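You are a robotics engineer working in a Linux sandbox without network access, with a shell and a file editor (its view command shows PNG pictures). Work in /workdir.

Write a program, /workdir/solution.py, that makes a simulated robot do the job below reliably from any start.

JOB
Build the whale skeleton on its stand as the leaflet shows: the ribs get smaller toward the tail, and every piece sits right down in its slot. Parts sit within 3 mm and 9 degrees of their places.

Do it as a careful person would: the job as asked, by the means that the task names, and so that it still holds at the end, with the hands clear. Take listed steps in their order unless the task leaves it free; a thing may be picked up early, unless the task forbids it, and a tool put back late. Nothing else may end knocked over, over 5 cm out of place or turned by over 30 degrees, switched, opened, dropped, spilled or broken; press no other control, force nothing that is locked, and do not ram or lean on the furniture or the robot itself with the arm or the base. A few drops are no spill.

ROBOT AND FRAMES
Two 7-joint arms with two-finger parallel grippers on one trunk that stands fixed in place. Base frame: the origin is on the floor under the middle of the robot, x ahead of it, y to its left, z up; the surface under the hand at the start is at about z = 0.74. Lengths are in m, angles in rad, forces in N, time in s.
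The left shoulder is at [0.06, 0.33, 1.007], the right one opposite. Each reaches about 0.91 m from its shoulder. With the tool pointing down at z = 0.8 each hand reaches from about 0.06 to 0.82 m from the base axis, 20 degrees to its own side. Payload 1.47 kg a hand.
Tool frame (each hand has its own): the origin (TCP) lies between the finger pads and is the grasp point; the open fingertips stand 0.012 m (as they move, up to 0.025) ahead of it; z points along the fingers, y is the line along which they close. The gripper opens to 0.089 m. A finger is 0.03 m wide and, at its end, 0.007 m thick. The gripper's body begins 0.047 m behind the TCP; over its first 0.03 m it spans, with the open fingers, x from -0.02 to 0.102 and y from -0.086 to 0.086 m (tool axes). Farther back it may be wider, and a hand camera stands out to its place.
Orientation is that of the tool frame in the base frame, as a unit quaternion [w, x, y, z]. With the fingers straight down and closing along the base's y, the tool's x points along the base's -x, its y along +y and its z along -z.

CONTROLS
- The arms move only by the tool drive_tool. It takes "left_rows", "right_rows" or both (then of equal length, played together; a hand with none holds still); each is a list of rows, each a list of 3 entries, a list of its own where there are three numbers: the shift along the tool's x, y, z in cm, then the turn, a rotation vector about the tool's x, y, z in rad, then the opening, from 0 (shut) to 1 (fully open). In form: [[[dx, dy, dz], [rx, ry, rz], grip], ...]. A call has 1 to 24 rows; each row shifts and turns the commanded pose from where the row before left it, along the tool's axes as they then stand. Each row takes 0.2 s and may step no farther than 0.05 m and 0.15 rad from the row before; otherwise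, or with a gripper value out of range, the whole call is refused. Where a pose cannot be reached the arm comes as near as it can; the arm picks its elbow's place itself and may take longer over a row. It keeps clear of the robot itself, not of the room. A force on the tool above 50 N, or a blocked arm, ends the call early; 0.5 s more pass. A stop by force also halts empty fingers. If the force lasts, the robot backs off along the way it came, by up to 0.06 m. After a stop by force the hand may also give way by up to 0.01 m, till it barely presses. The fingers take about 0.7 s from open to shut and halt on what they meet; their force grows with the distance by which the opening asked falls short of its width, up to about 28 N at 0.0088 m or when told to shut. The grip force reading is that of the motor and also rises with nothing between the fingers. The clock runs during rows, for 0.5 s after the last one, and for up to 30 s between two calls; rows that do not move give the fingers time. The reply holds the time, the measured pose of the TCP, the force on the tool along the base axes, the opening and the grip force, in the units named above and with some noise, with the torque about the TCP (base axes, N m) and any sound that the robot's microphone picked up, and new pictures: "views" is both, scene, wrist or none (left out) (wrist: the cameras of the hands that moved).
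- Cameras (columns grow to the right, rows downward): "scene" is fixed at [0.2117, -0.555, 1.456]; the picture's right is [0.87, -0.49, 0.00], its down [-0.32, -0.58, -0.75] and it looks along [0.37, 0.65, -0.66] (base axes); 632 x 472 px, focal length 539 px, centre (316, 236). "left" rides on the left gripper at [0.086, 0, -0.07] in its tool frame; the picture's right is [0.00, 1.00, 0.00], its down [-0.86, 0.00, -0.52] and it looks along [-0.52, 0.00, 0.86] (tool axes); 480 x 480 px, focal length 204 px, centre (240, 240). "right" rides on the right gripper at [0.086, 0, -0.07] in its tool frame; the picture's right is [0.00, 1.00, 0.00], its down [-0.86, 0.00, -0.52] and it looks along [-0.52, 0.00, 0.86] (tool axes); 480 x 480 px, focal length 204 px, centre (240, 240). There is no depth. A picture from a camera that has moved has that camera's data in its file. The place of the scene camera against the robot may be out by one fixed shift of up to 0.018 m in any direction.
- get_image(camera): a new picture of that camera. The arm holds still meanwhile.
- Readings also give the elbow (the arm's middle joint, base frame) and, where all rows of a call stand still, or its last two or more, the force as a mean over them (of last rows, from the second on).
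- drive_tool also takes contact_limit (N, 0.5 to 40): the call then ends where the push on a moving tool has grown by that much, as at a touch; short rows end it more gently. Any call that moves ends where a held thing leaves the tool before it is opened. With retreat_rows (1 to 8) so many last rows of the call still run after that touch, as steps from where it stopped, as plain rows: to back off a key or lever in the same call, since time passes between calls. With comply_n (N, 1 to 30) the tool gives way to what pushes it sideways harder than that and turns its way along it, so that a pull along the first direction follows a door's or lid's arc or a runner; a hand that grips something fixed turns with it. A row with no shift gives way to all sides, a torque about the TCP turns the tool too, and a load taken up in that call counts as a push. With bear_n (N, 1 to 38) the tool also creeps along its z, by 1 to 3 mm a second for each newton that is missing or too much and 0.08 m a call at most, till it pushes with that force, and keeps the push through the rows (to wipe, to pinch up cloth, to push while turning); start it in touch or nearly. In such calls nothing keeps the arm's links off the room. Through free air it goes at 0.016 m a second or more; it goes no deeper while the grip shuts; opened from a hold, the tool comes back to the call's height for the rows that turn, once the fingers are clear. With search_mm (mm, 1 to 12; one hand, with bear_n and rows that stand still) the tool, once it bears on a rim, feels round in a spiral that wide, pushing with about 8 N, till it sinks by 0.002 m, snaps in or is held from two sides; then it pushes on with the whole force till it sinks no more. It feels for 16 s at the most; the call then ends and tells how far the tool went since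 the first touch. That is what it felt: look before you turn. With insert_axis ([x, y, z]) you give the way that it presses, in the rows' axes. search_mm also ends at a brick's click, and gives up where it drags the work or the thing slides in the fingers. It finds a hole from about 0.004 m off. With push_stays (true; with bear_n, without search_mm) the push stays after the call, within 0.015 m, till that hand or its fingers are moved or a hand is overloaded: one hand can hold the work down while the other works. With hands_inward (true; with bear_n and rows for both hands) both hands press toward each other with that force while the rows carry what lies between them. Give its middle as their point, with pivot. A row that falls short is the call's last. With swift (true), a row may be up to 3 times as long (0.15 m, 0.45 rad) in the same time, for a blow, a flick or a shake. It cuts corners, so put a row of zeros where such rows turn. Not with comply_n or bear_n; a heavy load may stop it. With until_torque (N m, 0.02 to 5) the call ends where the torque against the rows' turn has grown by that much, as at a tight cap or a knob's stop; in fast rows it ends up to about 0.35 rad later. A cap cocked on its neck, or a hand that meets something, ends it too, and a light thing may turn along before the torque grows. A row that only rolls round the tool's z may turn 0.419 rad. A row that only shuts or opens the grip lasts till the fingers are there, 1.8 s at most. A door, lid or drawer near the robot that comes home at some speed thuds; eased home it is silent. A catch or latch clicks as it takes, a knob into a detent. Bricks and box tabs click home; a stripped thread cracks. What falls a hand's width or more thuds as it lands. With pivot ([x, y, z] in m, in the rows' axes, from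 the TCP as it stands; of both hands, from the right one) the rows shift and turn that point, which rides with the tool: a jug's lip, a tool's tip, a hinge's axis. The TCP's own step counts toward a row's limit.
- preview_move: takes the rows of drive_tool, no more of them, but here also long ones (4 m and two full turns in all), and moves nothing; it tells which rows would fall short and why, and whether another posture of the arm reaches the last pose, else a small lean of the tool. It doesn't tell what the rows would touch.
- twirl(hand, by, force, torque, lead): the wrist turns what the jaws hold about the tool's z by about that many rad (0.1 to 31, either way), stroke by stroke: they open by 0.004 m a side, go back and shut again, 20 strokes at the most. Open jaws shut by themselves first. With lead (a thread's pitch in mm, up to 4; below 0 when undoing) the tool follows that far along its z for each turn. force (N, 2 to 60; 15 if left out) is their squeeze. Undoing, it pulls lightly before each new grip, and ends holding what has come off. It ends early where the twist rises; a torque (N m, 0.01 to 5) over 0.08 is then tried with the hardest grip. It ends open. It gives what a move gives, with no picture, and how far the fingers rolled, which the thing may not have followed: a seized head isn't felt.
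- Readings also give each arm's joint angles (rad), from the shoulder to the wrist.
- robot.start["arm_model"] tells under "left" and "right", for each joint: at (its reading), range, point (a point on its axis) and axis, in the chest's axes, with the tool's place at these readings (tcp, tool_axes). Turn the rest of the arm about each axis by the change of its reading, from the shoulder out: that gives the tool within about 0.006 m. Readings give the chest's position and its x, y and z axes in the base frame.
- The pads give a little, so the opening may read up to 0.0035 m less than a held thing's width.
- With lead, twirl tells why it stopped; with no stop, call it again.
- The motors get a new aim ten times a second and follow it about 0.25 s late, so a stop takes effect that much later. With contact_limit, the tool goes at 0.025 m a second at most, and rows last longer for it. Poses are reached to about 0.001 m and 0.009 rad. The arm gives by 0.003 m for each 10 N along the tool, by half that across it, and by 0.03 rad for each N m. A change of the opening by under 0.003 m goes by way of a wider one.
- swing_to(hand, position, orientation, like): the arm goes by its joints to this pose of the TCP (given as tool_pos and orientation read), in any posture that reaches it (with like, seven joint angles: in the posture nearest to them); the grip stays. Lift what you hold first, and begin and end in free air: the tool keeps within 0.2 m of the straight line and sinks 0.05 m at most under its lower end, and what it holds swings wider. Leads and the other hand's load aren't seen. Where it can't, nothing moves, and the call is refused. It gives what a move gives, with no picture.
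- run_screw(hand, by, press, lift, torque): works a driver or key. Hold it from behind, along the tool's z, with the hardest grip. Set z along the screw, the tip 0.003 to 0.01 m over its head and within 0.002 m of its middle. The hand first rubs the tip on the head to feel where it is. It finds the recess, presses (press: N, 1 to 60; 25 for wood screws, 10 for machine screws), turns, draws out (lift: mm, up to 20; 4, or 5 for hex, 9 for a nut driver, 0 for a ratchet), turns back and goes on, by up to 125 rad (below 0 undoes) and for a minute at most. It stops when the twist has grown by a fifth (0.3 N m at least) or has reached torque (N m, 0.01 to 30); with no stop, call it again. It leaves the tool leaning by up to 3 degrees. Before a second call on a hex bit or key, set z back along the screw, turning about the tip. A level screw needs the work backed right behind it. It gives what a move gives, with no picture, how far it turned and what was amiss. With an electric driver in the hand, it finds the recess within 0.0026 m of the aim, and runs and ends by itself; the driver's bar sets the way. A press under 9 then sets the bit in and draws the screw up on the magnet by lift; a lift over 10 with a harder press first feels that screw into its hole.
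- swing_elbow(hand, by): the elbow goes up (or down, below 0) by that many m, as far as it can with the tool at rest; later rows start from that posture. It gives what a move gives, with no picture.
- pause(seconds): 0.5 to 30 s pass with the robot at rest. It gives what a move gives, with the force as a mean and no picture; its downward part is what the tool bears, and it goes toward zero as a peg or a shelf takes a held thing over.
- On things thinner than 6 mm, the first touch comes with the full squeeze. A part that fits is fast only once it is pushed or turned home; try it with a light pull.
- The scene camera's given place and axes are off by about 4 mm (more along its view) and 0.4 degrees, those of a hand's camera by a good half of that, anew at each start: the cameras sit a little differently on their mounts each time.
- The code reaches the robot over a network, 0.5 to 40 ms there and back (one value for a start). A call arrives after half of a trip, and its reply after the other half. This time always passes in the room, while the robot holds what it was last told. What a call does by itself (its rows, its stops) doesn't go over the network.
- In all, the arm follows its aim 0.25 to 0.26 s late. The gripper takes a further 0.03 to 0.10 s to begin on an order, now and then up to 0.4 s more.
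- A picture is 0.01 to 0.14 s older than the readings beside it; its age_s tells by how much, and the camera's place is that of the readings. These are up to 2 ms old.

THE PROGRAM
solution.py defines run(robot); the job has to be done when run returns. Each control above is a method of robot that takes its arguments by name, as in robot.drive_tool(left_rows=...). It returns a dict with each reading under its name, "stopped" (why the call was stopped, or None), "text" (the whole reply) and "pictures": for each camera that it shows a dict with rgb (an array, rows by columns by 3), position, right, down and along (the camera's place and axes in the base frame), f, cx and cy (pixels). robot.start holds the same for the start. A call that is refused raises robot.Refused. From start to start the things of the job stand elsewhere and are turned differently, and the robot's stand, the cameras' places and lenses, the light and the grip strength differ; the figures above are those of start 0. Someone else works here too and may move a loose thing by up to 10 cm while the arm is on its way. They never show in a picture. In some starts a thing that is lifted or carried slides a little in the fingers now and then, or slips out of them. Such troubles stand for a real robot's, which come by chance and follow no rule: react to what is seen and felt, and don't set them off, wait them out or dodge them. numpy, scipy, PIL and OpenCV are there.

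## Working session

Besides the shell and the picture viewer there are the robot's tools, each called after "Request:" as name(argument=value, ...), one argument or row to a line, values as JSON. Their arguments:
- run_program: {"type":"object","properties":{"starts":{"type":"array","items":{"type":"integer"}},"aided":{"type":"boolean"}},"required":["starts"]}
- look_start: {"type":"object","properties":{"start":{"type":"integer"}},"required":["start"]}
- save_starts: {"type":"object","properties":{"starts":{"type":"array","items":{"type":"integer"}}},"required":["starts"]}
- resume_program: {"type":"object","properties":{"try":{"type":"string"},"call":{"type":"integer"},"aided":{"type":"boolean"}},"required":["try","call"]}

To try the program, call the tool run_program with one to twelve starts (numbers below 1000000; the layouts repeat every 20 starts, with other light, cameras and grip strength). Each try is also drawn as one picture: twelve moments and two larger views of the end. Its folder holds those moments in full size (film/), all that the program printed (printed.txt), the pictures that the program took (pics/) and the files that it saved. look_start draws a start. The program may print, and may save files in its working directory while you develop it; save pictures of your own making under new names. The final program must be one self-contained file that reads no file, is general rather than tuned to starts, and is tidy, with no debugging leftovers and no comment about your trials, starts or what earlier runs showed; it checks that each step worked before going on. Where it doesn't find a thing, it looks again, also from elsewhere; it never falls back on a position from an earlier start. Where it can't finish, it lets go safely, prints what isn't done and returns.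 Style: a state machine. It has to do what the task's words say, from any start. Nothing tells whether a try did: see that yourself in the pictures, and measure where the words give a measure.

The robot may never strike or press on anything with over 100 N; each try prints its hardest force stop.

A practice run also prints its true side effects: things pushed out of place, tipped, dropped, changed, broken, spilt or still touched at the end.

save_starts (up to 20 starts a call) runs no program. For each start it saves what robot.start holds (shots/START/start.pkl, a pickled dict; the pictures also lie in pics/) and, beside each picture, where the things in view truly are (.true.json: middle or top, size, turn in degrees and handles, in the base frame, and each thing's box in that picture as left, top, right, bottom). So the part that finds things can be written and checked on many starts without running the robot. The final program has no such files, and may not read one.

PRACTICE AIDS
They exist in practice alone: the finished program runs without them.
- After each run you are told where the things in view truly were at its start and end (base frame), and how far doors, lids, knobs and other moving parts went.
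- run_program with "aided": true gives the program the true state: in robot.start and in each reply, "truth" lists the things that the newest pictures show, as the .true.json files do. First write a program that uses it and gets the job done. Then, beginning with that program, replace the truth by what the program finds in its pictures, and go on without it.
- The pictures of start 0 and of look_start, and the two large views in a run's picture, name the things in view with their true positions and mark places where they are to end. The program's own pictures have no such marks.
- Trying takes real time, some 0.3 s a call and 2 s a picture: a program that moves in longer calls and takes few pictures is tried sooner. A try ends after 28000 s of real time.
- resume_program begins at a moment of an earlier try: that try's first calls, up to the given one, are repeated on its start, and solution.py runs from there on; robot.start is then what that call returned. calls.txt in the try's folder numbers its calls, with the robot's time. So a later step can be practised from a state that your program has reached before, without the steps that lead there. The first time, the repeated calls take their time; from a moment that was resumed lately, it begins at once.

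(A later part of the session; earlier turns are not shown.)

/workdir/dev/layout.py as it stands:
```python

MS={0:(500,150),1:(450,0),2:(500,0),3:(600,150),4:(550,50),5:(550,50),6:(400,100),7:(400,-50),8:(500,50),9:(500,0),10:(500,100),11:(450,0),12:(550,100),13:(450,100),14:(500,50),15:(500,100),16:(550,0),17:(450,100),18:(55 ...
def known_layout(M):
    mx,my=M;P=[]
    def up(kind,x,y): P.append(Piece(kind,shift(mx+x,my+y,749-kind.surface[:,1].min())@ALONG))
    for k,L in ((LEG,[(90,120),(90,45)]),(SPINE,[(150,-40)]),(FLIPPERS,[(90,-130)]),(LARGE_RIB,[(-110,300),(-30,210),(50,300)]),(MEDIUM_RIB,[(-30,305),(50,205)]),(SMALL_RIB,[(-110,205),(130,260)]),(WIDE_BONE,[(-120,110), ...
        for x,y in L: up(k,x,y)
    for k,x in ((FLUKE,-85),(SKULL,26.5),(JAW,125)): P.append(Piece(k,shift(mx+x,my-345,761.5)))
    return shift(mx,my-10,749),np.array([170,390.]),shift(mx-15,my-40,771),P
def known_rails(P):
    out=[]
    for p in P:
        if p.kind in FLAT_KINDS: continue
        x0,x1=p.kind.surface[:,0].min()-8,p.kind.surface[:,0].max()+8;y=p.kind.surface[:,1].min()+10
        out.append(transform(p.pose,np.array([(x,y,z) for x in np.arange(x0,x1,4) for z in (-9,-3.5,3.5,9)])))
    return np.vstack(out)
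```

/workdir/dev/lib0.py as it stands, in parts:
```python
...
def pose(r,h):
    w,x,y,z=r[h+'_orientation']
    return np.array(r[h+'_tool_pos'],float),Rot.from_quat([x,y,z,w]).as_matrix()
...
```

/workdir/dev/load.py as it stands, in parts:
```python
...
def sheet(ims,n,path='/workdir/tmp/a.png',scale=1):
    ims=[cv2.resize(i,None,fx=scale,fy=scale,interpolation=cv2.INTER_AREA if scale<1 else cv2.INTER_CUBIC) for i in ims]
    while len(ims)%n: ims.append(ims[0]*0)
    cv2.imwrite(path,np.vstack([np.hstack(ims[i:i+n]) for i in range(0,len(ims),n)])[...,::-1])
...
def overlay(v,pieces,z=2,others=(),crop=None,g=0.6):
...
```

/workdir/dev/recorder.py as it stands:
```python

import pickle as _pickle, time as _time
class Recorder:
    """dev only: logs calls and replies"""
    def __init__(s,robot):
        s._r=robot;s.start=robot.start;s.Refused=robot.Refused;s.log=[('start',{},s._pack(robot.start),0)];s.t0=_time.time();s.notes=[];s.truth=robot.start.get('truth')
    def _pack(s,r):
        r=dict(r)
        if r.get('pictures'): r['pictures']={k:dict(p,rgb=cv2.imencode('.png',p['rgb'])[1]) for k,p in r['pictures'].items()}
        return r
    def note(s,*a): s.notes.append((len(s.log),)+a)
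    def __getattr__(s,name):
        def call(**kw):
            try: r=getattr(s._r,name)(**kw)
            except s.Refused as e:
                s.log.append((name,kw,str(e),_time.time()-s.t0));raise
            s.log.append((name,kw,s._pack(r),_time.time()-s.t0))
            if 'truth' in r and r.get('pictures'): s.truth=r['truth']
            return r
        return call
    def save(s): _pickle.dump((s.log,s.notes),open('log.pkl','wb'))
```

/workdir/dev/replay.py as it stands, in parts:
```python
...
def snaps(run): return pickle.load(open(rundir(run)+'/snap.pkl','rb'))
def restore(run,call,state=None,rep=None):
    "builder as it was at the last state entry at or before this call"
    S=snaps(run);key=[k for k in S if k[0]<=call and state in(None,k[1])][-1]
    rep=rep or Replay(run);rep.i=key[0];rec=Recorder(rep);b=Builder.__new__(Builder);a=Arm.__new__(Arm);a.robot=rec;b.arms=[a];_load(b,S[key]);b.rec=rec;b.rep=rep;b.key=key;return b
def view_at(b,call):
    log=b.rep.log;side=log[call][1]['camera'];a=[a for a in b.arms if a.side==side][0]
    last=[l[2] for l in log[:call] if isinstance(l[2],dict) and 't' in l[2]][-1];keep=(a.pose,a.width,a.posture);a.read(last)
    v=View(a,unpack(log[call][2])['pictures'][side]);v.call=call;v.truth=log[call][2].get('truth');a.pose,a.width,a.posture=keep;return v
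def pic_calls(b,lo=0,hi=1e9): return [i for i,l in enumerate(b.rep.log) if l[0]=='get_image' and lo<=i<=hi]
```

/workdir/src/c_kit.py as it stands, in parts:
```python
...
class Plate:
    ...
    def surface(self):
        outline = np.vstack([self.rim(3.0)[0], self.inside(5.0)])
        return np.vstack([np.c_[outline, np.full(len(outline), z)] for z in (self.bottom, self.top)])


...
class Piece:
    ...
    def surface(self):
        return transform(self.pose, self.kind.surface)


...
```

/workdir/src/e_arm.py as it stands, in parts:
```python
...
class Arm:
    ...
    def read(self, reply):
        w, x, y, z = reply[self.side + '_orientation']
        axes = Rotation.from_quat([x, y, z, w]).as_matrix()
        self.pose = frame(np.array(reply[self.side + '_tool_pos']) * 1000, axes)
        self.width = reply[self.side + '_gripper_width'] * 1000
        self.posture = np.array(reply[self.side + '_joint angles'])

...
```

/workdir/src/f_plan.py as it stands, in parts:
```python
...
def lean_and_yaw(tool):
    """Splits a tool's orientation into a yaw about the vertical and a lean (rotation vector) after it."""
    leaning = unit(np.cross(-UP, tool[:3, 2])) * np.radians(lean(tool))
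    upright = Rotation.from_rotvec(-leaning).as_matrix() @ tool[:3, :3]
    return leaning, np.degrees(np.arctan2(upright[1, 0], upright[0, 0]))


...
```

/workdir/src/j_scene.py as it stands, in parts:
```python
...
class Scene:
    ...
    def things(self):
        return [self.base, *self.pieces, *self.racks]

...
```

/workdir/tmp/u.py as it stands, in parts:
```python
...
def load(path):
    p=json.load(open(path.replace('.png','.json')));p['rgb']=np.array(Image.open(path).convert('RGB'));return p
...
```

```bash
cd /workdir; cat > tmp/x7.py <<'E'
exec(open('/workdir/dev/load.py').read())
R=pickle.load(open('tmp/errs.pkl','rb'))
pr=[]
for r in R:
    if r['prev'] is None or np.abs(r['e'][:3]).max()>3.5 or np.abs(r['prev'][:3]).max()>3.5: continue
    rows=r['kw'][r['side']+'_rows'];r['rot']=np.degrees(np.linalg.norm(np.sum([x[1] for x in rows],0)));r['L']=np.linalg.norm(r['mv']);r['step']=max(np.linalg.norm(x[0]) for x in rows)*10;r['de']=r['e']-r['prev'];r['nrows']=len(rows);pr.append(r)
print('vertical pure moves')
for lo,hi in ((0.5,2),(2,4),(4,7),(7,12),(12,25),(25,35),(35,70),(70,200)):
    for cl in (0,1):
        a=[r for r in pr if lo<=r['L']<hi and r['rot']<0.02 and abs(r['mv'][2])>0.98*r['L'] and ('contact_limit' in r['kw'])==cl]
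        if len(a)>5: 
            d=np.array([r['de'] for r in a]);e=np.array([r['e'] for r in a]);print(lo,hi,'cl',cl,len(a),'step',np.median([r['step'] for r in a]).round(1),'sd de',d.std(0),'sd e',e.std(0)[:3],'along',np.mean([r['de'][2]*np.sign(r['mv'][2]) for r in a]).round(2))
print('small moves: commanded vs measured')
for r in sorted([r for r in pr if 0.05<r['L']<2.5],key=lambda r:r['L'])[::2]:
    print(r['s'],r['i'],'prev e',r['prev'][:3],'cmd',r['mv'],'meas',r['mv']+r['de'][:3],'new e',r['e'][:3],'|want|',np.linalg.norm(r['mv']-r['prev'][:3]).round(2),'yaw',round(lean_and_yaw(r['P'])[1]))
E
python3 tmp/x7.py
```

```text
vertical pure moves
2 4 cl 0 117 step 3.8 sd de [0.43 0.48 0.53 0.04 0.05 0.08] sd e [0.39 0.47 0.45] along 0.02
2 4 cl 1 23 step 1.8 sd de [0.48 0.48 0.52 0.02 0.02 0.03] sd e [0.49 0.45 0.56] along -0.18
4 7 cl 0 114 step 5.0 sd de [0.44 0.36 0.47 0.07 0.07 0.1 ] sd e [0.39 0.35 0.37] along -0.05
4 7 cl 1 18 step 2.5 sd de [0.35 0.47 0.44 0.04 0.04 0.02] sd e [0.44 0.51 0.6 ] along 0.11
7 12 cl 0 39 step 11.9 sd de [0.71 0.58 0.55 0.03 0.08 0.07] sd e [0.56 0.52 0.59] along 0.09
7 12 cl 1 52 step 1.8 sd de [0.58 0.65 0.77 0.05 0.03 0.04] sd e [0.53 0.44 0.74] along 0.08
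12 25 cl 0 192 step 21.6 sd de [0.7  0.71 0.69 0.06 0.07 0.09] sd e [0.66 0.62 0.75] along 0.16
12 25 cl 1 7 step 1.9 sd de [0.81 0.72 0.67 0.05 0.05 0.  ] sd e [0.76 0.31 0.8 ] along -0.09
25 35 cl 0 83 step 25.3 sd de [0.7  0.69 0.83 0.07 0.07 0.09] sd e [0.76 0.71 0.75] along -0.07
25 35 cl 1 95 step 4.0 sd de [0.85 0.76 0.75 0.06 0.06 0.09] sd e [0.54 0.43 0.52] along 0.01
35 70 cl 0 298 step 27.3 sd de [0.83 0.87 0.87 0.09 0.1  0.1 ] sd e [0.74 0.78 0.8 ] along 0.14
70 200 cl 0 116 step 27.8 sd de [0.85 1.02 1.01 0.09 0.11 0.09] sd e [0.84 0.87 0.96] along 0.02
small moves: commanded vs measured
0 705 prev e [0.15 0.97 0.05] cmd [ 0.03 -0.19 -0.05] meas [-0.5 -0.9 -0.1] new e [-0.38  0.26 -0.  ] |want| 1.17 yaw 0
2 288 prev e [-0.98 -0.07 -0.62] cmd [ 0.16 -0.16  0.23] meas [1.  0.1 0.5] new e [-0.15  0.19 -0.35] |want| 1.43 yaw 0
1 171 prev e [-0.19  0.14  0.38] cmd [-0.16  0.14 -0.33] meas [0.2 0.1 0. ] new e [0.17 0.1  0.71] |want| 0.71 yaw -90
6 184 prev e [ 0.72 -0.09 -0.57] cmd [-0.31  0.04  0.25] meas [0. 0. 0.] new e [ 1.02 -0.12 -0.82] |want| 1.32 yaw 0
2 98 prev e [-0.28  0.61  0.98] cmd [ 0.41 -0.14 -0.16] meas [ 0.3  0.  -1.1] new e [-0.38  0.75  0.04] |want| 1.52 yaw 90
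6 126 prev e [-1.49 -0.1   0.01] cmd [ 0.13 -0.37 -0.33] meas [ 1.3 -0.4  0. ] new e [-0.32 -0.13  0.34] |want| 1.68 yaw 90
8 97 prev e [-0.52  0.38 -0.5 ] cmd [-0.23  0.4   0.25] meas [0.2 0.  0.2] new e [-0.09 -0.02 -0.55] |want| 0.81 yaw 180
5 98 prev e [-0.01 -0.36 -0.66] cmd [0.01 0.27 0.49] meas [0.  0.2 0.1] new e [-0.02 -0.43 -1.05] |want| 1.32 yaw -90
0 884 prev e [-0.82 -0.06 -0.31] cmd [ 0.38 -0.43  0.1 ] meas [ 0.8 -0.6  0. ] new e [-0.41 -0.23 -0.42] |want| 1.33 yaw 0
5 210 prev e [-0.07  0.28  0.75] cmd [ 0.05 -0.21 -0.56] meas [0.  0.3 0. ] new e [-0.12  0.79  1.31] |want| 1.4 yaw 0
6 73 prev e [-0.35 -0.82 -0.12] cmd [0.26 0.62 0.09] meas [0.6 1.  0. ] new e [-0.01 -0.44 -0.2 ] |want| 1.58 yaw 0
1 310 prev e [ 0.25 -1.19  1.27] cmd [-0.43  0.48 -0.22] meas [-0.9  1.2 -1.2] new e [-0.22 -0.47  0.29] |want| 2.34 yaw 0
6 209 prev e [-0.02 -0.67  0.62] cmd [ 0.02  0.5  -0.47] meas [0.  0.9 0.1] new e [-0.03 -0.27  1.19] |want| 1.6 yaw -180
5 195 prev e [-0.8   0.59  0.51] cmd [ 0.4  -0.24 -0.53] meas [ 0.1 -0.1 -1.1] new e [-1.1   0.73 -0.05] |want| 1.79 yaw 90
0 883 prev e [-0.41 -0.83 -0.24] cmd [0.31 0.62 0.18] meas [-0.1  1.4  0.1] new e [-0.82 -0.06 -0.31] |want| 1.68 yaw 0
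5 78 prev e [ 0.85  0.26 -0.22] cmd [-0.61  0.12  0.37] meas [-1.3 -0.1  0.1] new e [ 0.16  0.04 -0.49] |want| 1.58 yaw -180
5 137 prev e [0.13 0.62 0.55] cmd [ 0.28 -0.02 -0.69] meas [-0.2  0.2 -0.3] new e [-0.35  0.84  0.94] |want| 1.4 yaw 90
6 94 prev e [-0.64  0.37 -0.67] cmd [ 0.48 -0.28  0.5 ] meas [ 0.6 -0.7  0. ] new e [-0.52 -0.06 -1.17] |want| 1.75 yaw 90
1 293 prev e [ 0.24 -0.67  0.54] cmd [-0.49  0.43 -0.49] meas [-0.5 -0.1 -0.7] new e [ 0.23 -1.2   0.34] |want| 1.68 yaw 90
1 221 prev e [-0.35 -0.16  1.19] cmd [-0.69  0.45 -0.06] meas [-1.   1.  -1.1] new e [-0.66  0.39  0.15] |want| 1.43 yaw 90
0 752 prev e [ 2.04  0.19 -0.21] cmd [ 0.74  0.05 -0.36] meas [0.3 0.1 0.3] new e [1.6  0.24 0.45] |want| 1.32 yaw 1
5 168 prev e [ 0.08  0.07 -1.06] cmd [-0.33 -0.36  0.72] meas [-0.1 -0.5  1.1] new e [ 0.31 -0.07 -0.67] |want| 1.87 yaw -90
2 287 prev e [-1.02 -0.38 -0.41] cmd [0.76 0.29 0.31] meas [0.8 0.6 0.1] new e [-0.98 -0.07 -0.62] |want| 2.04 yaw 0
1 66 prev e [-0.26 -0.42  1.09] cmd [ 0.19  0.31 -0.82] meas [-0.2  1.2 -1.1] new e [-0.65  0.47  0.81] |want| 2.09 yaw 90
0 76 prev e [0.75 0.54 0.91] cmd [-0.67 -0.29 -0.54] meas [-1.5 -0.2 -1.3] new e [-0.08  0.63  0.15] |want| 2.19 yaw -180
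2 272 prev e [ 1.   -0.07 -0.16] cmd [-0.89  0.29  0.07] meas [-1.6  0.5  0.6] new e [0.28 0.14 0.37] |want| 1.93 yaw 90
6 135 prev e [ 0.26  0.31 -0.08] cmd [-0.83 -0.39 -0.21] meas [-1.3 -0.8 -0.3] new e [-0.21 -0.1  -0.17] |want| 1.31 yaw 90
1 170 prev e [-0.6   0.55 -0.17] cmd [ 0.59 -0.69  0.35] meas [ 1.  -1.1  0.9] new e [-0.19  0.14  0.38] |want| 1.8 yaw -90
0 222 prev e [-0.06  1.19 -0.58] cmd [ 0.04 -0.89  0.43] meas [ 0.4 -1.2  1.4] new e [0.3  0.88 0.38] |want| 2.31 yaw -90
1 284 prev e [-0.61 -0.45 -0.37] cmd [ 0.29  0.93 -0.2 ] meas [-0.1  1.2  0. ] new e [-1.   -0.18 -0.17] |want| 1.66 yaw 0
2 216 prev e [-0.49 -1.03  0.7 ] cmd [ 0.36  0.78 -0.52] meas [-0.7  1.1  0.2] new e [-1.55 -0.71  1.42] |want| 2.34 yaw 90
6 156 prev e [-1.33  0.13  0.34] cmd [ 1.   -0.1  -0.25] meas [2.  0.  0.1] new e [-0.33  0.23  0.69] |want| 2.41 yaw 0
5 107 prev e [-0.14  0.89 -0.14] cmd [ 0.06 -0.95 -0.43] meas [ 0.5 -0.7 -0.9] new e [ 0.29  1.14 -0.6 ] |want| 1.87 yaw -180
2 75 prev e [ 0.71 -0.5  -1.65] cmd [-0.41  0.51  0.86] meas [-0.2  0.7  1.4] new e [ 0.92 -0.31 -1.11] |want| 2.93 yaw 0
2 217 prev e [-1.55 -0.71  1.42] cmd [ 0.89 -0.05 -0.68] meas [ 1.6 -0.4 -1. ] new e [-0.84 -1.06  1.1 ] |want| 3.28 yaw 90
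0 919 prev e [0.1  0.18 1.41] cmd [ 0.85  0.57 -0.48] meas [1.2 0.3 0. ] new e [ 0.45 -0.1   1.89] |want| 2.07 yaw 0
6 193 prev e [-0.13 -0.72 -1.1 ] cmd [0.7  0.56 0.71] meas [0.1 0.6 1.4] new e [-0.73 -0.68 -0.41] |want| 2.37 yaw 90
1 309 prev e [-0.43 -0.74  1.3 ] cmd [ 0.32  0.55 -0.97] meas [ 1.   0.1 -1. ] new e [ 0.25 -1.19  1.27] |want| 2.72 yaw 0
2 129 prev e [-0.95 -1.18 -0.7 ] cmd [0.71 0.89 0.53] meas [0.8 1.9 1.2] new e [-0.87 -0.17 -0.03] |want| 2.93 yaw -90
0 590 prev e [0.06 0.32 0.25] cmd [ 0.   -0.    1.26] meas [0.  0.  1.1] new e [0.06 0.32 0.09] |want| 1.06 yaw 135
0 594 prev e [-0.32 -0.65  0.15] cmd [0.   0.   1.26] meas [0.5 0.8 1.5] new e [0.18 0.15 0.39] |want| 1.33 yaw -150
0 828 prev e [-1.51 -0.42  0.48] cmd [ 0.62  0.3  -1.13] meas [ 0.8  0.1 -1.7] new e [-1.32 -0.63 -0.09] |want| 2.76 yaw 0
6 102 prev e [-1.7   0.28 -0.18] cmd [ 1.31 -0.19 -0.23] meas [2.3 0.2 0. ] new e [-0.71  0.67  0.06] |want| 3.05 yaw 0
5 69 prev e [-1.58  0.93 -0.15] cmd [ 1.19 -0.7   0.12] meas [ 1.5 -0.2  0.2] new e [-1.27  1.42 -0.07] |want| 3.22 yaw -90
5 158 prev e [-0.39 -1.53 -1.18] cmd [0.29 1.15 0.89] meas [0.8 2.3 1.7] new e [ 0.11 -0.38 -0.37] |want| 3.46 yaw 0
2 106 prev e [ 0.42 -0.98 -0.9 ] cmd [-0.16  1.04  1.07] meas [-0.3  1.   1. ] new e [ 0.29 -1.02 -0.97] |want| 2.88 yaw 0
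1 75 prev e [ 0.95 -0.14 -0.05] cmd [-1.16  0.44  0.88] meas [-1.6  0.8  1.6] new e [0.51 0.22 0.67] |want| 2.38 yaw 0
6 166 prev e [-0.56 -1.   -0.02] cmd [-0.14  1.09  1.28] meas [-0.5  1.7  1. ] new e [-0.92 -0.38 -0.3 ] |want| 2.49 yaw -90
1 220 prev e [-1.68  0.6   1.48] cmd [ 1.27 -0.44 -1.11] meas [ 2.6 -1.2 -1.4] new e [-0.35 -0.16  1.19] |want| 4.06 yaw 90
0 553 prev e [ 0.23 -0.07 -0.08] cmd [ 0.    0.   -2.12] meas [-0.1 -0.1 -2.2] new e [ 0.13 -0.17 -0.17] |want| 2.05 yaw 135
0 557 prev e [-0.05 -0.44 -0.38] cmd [ 0.   -0.   -2.12] meas [ 0.1  0.2 -1. ] new e [ 0.05 -0.24  0.73] |want| 1.79 yaw -150
2 247 prev e [ 1.37  0.99 -0.92] cmd [-1.94 -0.61  0.98] meas [-2.  -1.2  2.4] new e [1.32 0.4  0.51] |want| 4.14 yaw 90
```

```bash
cd /workdir; cat > tmp/x8.py <<'E'
exec(open('/workdir/dev/load.py').read())
R=pickle.load(open('tmp/errs.pkl','rb'))
seq=[]
for r in R:
    if r['prev'] is None: seq.append([r]);r['L']=999;r['step']=999;continue
    rows=r['kw'][r['side']+'_rows'];r['L']=np.linalg.norm(r['mv']);r['step']=max(np.linalg.norm(x[0]) for x in rows)*10
    if r['L']>0.3 and seq[-1][-1]['side']==r['side']: seq[-1].append(r)
def reg(name,sel,back=2):
    X=[];Y=[]
    for s in seq:
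        for k in range(back,len(s)):
            if sel(s[k],s[k-1]) and max(np.abs(t['e'][:3]).max() for t in s[k-back:k+1])<3:
                for j in range(3): X.append([s[k-m]['e'][j] for m in range(1,back+1)]);Y.append(s[k]['e'][j])
    X,Y=np.array(X),np.array(Y);c=np.linalg.lstsq(X,Y,rcond=None)[0];res=Y-X@c
    print(f'{name:28} n={len(Y)//3} coef',c,'sd',Y.std().round(2),'res',res.std().round(2),'p99',np.percentile(np.abs(Y),99).round(2))
for back in (1,3):
  reg('tiny <2.5',lambda r,p:r['L']<2.5,back)
  reg('2.5-6',lambda r,p:2.5<=r['L']<6,back)
  reg('6-12 slow',lambda r,p:6<=r['L']<12 and r['step']<3.1,back)
  reg('6-12 fast',lambda r,p:6<=r['L']<12 and r['step']>3.1,back)
  reg('12-40 slow',lambda r,p:12<=r['L']<40 and r['step']<5.1,back)
  reg('12-40 slow cl',lambda r,p:12<=r['L']<40 and r['step']<5.1 and 'contact_limit' in r['kw'],back)
  reg('12-40 slow nocl',lambda r,p:12<=r['L']<40 and r['step']<5.1 and 'contact_limit' not in r['kw'],back)
  reg('12-40 fast',lambda r,p:12<=r['L']<40 and r['step']>5.1,back)
  reg('>40',lambda r,p:40<=r['L'],back)
# distribution shape for slow moves
e=np.array([r['e'][:3] for s in seq for r in s if r['step']<4.1 and r['L']>5 and 'contact_limit' in r['kw']]);print(np.histogram(e[:,:2],np.arange(-2,2.1,.2))[0]);print(np.histogram(np.linalg.norm(e,axis=1),np.arange(0,3,.2))[0])
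e=np.array([r['e'][:3] for s in seq for r in s if 20<r['step']<99]);print(np.histogram(e[:,:2],np.arange(-3,3.1,.2))[0]);print(np.histogram(np.linalg.norm(e,axis=1),np.arange(0,4,.2))[0])
E
python3 tmp/x8.py
```

```text
tiny <2.5                    n=101 coef [0.66] sd 0.65 res 0.43 p99 1.97
2.5-6                        n=248 coef [0.43] sd 0.44 res 0.4 p99 1.23
6-12 slow                    n=53 coef [0.28] sd 0.58 res 0.56 p99 1.57
6-12 fast                    n=95 coef [0.51] sd 0.57 res 0.47 p99 1.61
12-40 slow                   n=184 coef [0.2] sd 0.55 res 0.54 p99 1.65
12-40 slow cl                n=104 coef [0.17] sd 0.52 res 0.51 p99 1.64
12-40 slow nocl              n=80 coef [0.27] sd 0.59 res 0.57 p99 1.64
12-40 fast                   n=346 coef [0.46] sd 0.7 res 0.64 p99 1.98
>40                          n=598 coef [0.24] sd 0.8 res 0.79 p99 2.23
tiny <2.5                    n=89 coef [0.58 0.08 0.02] sd 0.64 res 0.43 p99 1.62
2.5-6                        n=48 coef [0.5  0.08 0.23] sd 0.51 res 0.39 p99 1.2
6-12 slow                    n=53 coef [ 0.3  -0.04  0.03] sd 0.58 res 0.56 p99 1.57
6-12 fast                    n=38 coef [0.59 0.06 0.01] sd 0.67 res 0.46 p99 1.7
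12-40 slow                   n=163 coef [0.14 0.15 0.08] sd 0.56 res 0.53 p99 1.66
12-40 slow cl                n=83 coef [0.1  0.17 0.03] sd 0.53 res 0.5 p99 1.69
12-40 slow nocl              n=80 coef [0.18 0.11 0.14] sd 0.59 res 0.55 p99 1.64
12-40 fast                   n=126 coef [0.56 0.13 0.16] sd 0.79 res 0.63 p99 2.19
>40                          n=198 coef [0.19 0.09 0.13] sd 0.8 res 0.78 p99 2.37
[ 0  0  3  2  7 11 15 27 47 54 47 49 41 13  5  3  3  0  1  0]
[ 3 10 38 41 21 21 14  7  4  2  2  0  0  0]
[  0   1   3   4   3   8  17  13  32  45  63  76  98 124 124 116 113  75  58  55  39  28  21  12   9   6   4   0   1   0]
[ 1 20 38 58 93 75 76 57 52 33 23 11 15  8  3  3  3  1  0]
```

```bash
cd /workdir; tail -24 runs/014_start5/trace.txt | grep -v find_piece | cut -c1-170; tail -12 runs/014_start8/trace.txt | cut -c1-170; sed -n 297,326p runs/014_start2/trace.txt | grep -v find_piece| cut -c1-170; cat > tmp/x9.py <<'E'
exec(open('/workdir/dev/replay.py').read())
ims=[]
for run in ('014_start5','014_start8','014_start2'):
    S=snaps(run);k=[k for k in S if k[1]=='choose'][-1];b=restore(run,k[0],'choose')
    p=[p for p in b.scene.pieces if p.kind is b.step.kind and not p.step][0]
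    print(run,k,p.kind.name,p.middle,'normal',p.pose[:3,2],'up',p.pose[:3,1],'low',p.surface[:,2].min())
    pc=pic_calls(b,0,k[0] if 'start2' not in run else 372)[-4:]
    for c in pc[:3]: ims.append(overlay(view_at(b,c),[p],2,b.scene.things(),crop=480))
sheet(ims,3)
E
python3 tmp/x9.py
```

```text
[476 782s] approach large rib in notch 4
      left cost 0.52 lean 15 15 yaw 0 90 w 12 open 26 tool [-0.   36.77 -3.39] at [439.98 349.7  801.55]
    pic 480 l [449.5 350.  901.8] err [-0.14  0.37  1.05] w25.8 | spine [0.659, 0.014, 0.803] tilt 139
      fit approach     large rib  v1 s 0.20 n187  [ 1.43  0.16 -0.18] [0.09 0.18 0.06]
   !! SETBACK the piece is not where it was -> seek tcp [449.5 350.  901.8] q [ 10.   1. -13. 125.  -1.  69.  -2.]
[480 792s] seek 
    pic 482 l [478.1 380.5 934.6] err [ 0.41 -0.7   0.04] w25.8 | spine [0.659, 0.014, 0.803] tilt 139
    pic 486 l [433.  399.  934.3] err [ 1.44  0.9  -0.26] w25.8 | spine [0.659, 0.014, 0.803] tilt 139
    pic 490 l [382.7 346.1 932.2] err [-2.57  0.23 -2.36] w25.8 | spine [0.659, 0.014, 0.803] tilt 139
    pic 494 l [402.5 317.7 935.5] err [ 0.22 -0.51  0.94] w25.8 | spine [0.659, 0.014, 0.803] tilt 139
    pic 498 l [447.4 301.1 935.3] err [-1.01 -0.21  0.74] w25.8 | spine [0.659, 0.014, 0.803] tilt 139
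    pic 502 l [485.4 334.  935.1] err [-0.71  1.2   0.54] w25.8 | spine [0.659, 0.014, 0.803] tilt 139
    pic 506 l [408.7 344.9 844.3] err [ 0.88  0.91 -1.14] w25.8 | spine [0.659, 0.014, 0.803] tilt 139
    pic 510 l [404.1 332.  846.7] err [-0.69  1.3   1.26] w25.8 | spine [0.659, 0.014, 0.803] tilt 139
    pic 514 l [404.2 357.5 846.2] err [-1.72  0.49  0.76] w25.8 | spine [0.659, 0.014, 0.803] tilt 139
    pic 518 l [400.9 348.8 845.5] err [ 0.54 -0.75  0.06] w25.8 | spine [0.659, 0.014, 0.803] tilt 139
      fit seek         large rib  v8 s 1.02 n1821 [-0.04 -0.05 -0.09] [ 0.15 -0.11  0.08]
[518 851s] choose 
   !! SETBACK no grasp brings the piece to its place -> give_up tcp [400.9 348.8 845.5] q [ -4. -13.   1. 153.   0.  40. -18.]
[518 851s] give_up 
      fit find_piece   large rib  v6 s 0.92 n978  [ 1.63 -2.02 -7.42] [ -0.66 -15.83   3.86] at [344.14 350.51 752.57]
      fit find_piece   large rib  v6 s 0.93 n982  [-0.67 -1.36 -2.97] [ -0.98 -15.46   3.49] at [344.1  350.6  752.56]
      fit find_piece   large rib  v6 s 0.92 n987  [ 0.21 -0.99  1.26] [ -1.28 -15.53  -3.15] at [344.04 350.61 752.62]
      fit find_piece   large rib  v6 s 0.92 n984  [ 0.02  0.5  -3.64] [ -0.94 -15.74  -4.99] at [344.09 350.59 752.46]
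    pic 481 l [361.1 344.7 846.2] err [ 0.27 -0.32 -0.13] w26.1
    pic 485 l [361.4 331.3 848.1] err [ 0.54 -0.62  1.77] w26.1
    pic 489 l [354.3 357.3 846. ] err [-0.33  0.16 -0.33] w26.1
    pic 493 l [351.6 347.6 846.1] err [-0.07 -0.38 -0.23] w26.1
      fit seek         large rib  v8 s 0.95 n1838 [ 0.2  -0.01 -0.56] [0.28 0.27 0.41]
[493 804s] choose 
   !! SETBACK no grasp brings the piece to its place -> give_up tcp [351.6 347.6 846.1] q [ -3. -24.  -0. 162.  -0.  42.  -3.]
[493 804s] give_up 
[332 545s] approach small rib in notch 8
      left cost 0.28 lean 0 0 yaw 1 90 w 12 open 26 tool [-0.   35.55 -8.  ] at [390.25 205.24 780.4 ]
    pic 336 l [382.3 206.2 870.1] err [-0.02  1.1   1.58] w26.0
      fit approach     small rib  v1 s-0.01 n100  [-0.65  0.56  0.05] [ 0.05 -0.05 -0.16]
   !! SETBACK the piece is not where it was -> seek tcp [382.3 206.2 870.1] q [ 21. -16.  -0. 151.  -0.  45.  21.]
[336 554s] seek 
    pic 338 l [423.4 244.2 934.9] err [-0.36  0.95  0.86] w26.0
    pic 342 l [375.9 254.1 934.7] err [1.82 0.83 0.66] w26.0
    pic 346 l [326.9 196.  934.3] err [-0.   -1.44  0.26] w26.0
    pic 350 l [342.9 185.6 933.9] err [-0.17  0.57 -0.14] w26.0
    pic 352 l [407.3 157.7 933.7] err [ 0.89  0.49 -0.34] w26.0
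    pic 356 l [439.9 195.7 934.3] err [-0.02  0.48  0.26] w26.0
    pic 360 l [350.5 203.2 846.5] err [-0.41  0.7  -0.91] w26.0
    pic 364 l [349.5 173.  848. ] err [-0.23 -1.01  0.59] w26.0
    pic 368 l [352.2 214.7 847.4] err [-1.14  1.8  -0.01] w26.0
    pic 372 l [362.6 215.1 847. ] err [ 1.01  0.11 -0.41] w26.0
      fit seek         small rib  v8 s 0.85 n1214 [-0.23 -0.2  -0.14] [ 1.07 -0.92 -0.26]
[372 610s] choose 
[372 610s] approach small rib in notch 8
      right cost 5.59 lean 61 45 yaw 2 -90 w 12 open 26 tool [  0.    28.35 -26.82] at [362.26 203.2  757.27]
   !! SETBACK the arm fell short -> blocked tcp [ 283.2  184.2 1059. ] q [-24. -40.  92. 111. -22.  49.  87.]
[378 626s] blocked 
014_start5 (518, 'choose') large rib [406.82 350.45 755.34] normal [ 0.27 -0.   -0.96] up [-0.96  0.01 -0.27] low 741.1438021723615
014_start8 (493, 'choose') large rib [357.93 351.07 755.77] normal [-0.26  0.    0.96] up [-0.96 -0.04 -0.26] low 741.7491559149174
014_start2 (379, 'choose') small rib [362.26 203.2  757.27] normal [ 0.28  0.   -0.96] up [-0.96 -0.03 -0.28] low 745.8610777526065
```

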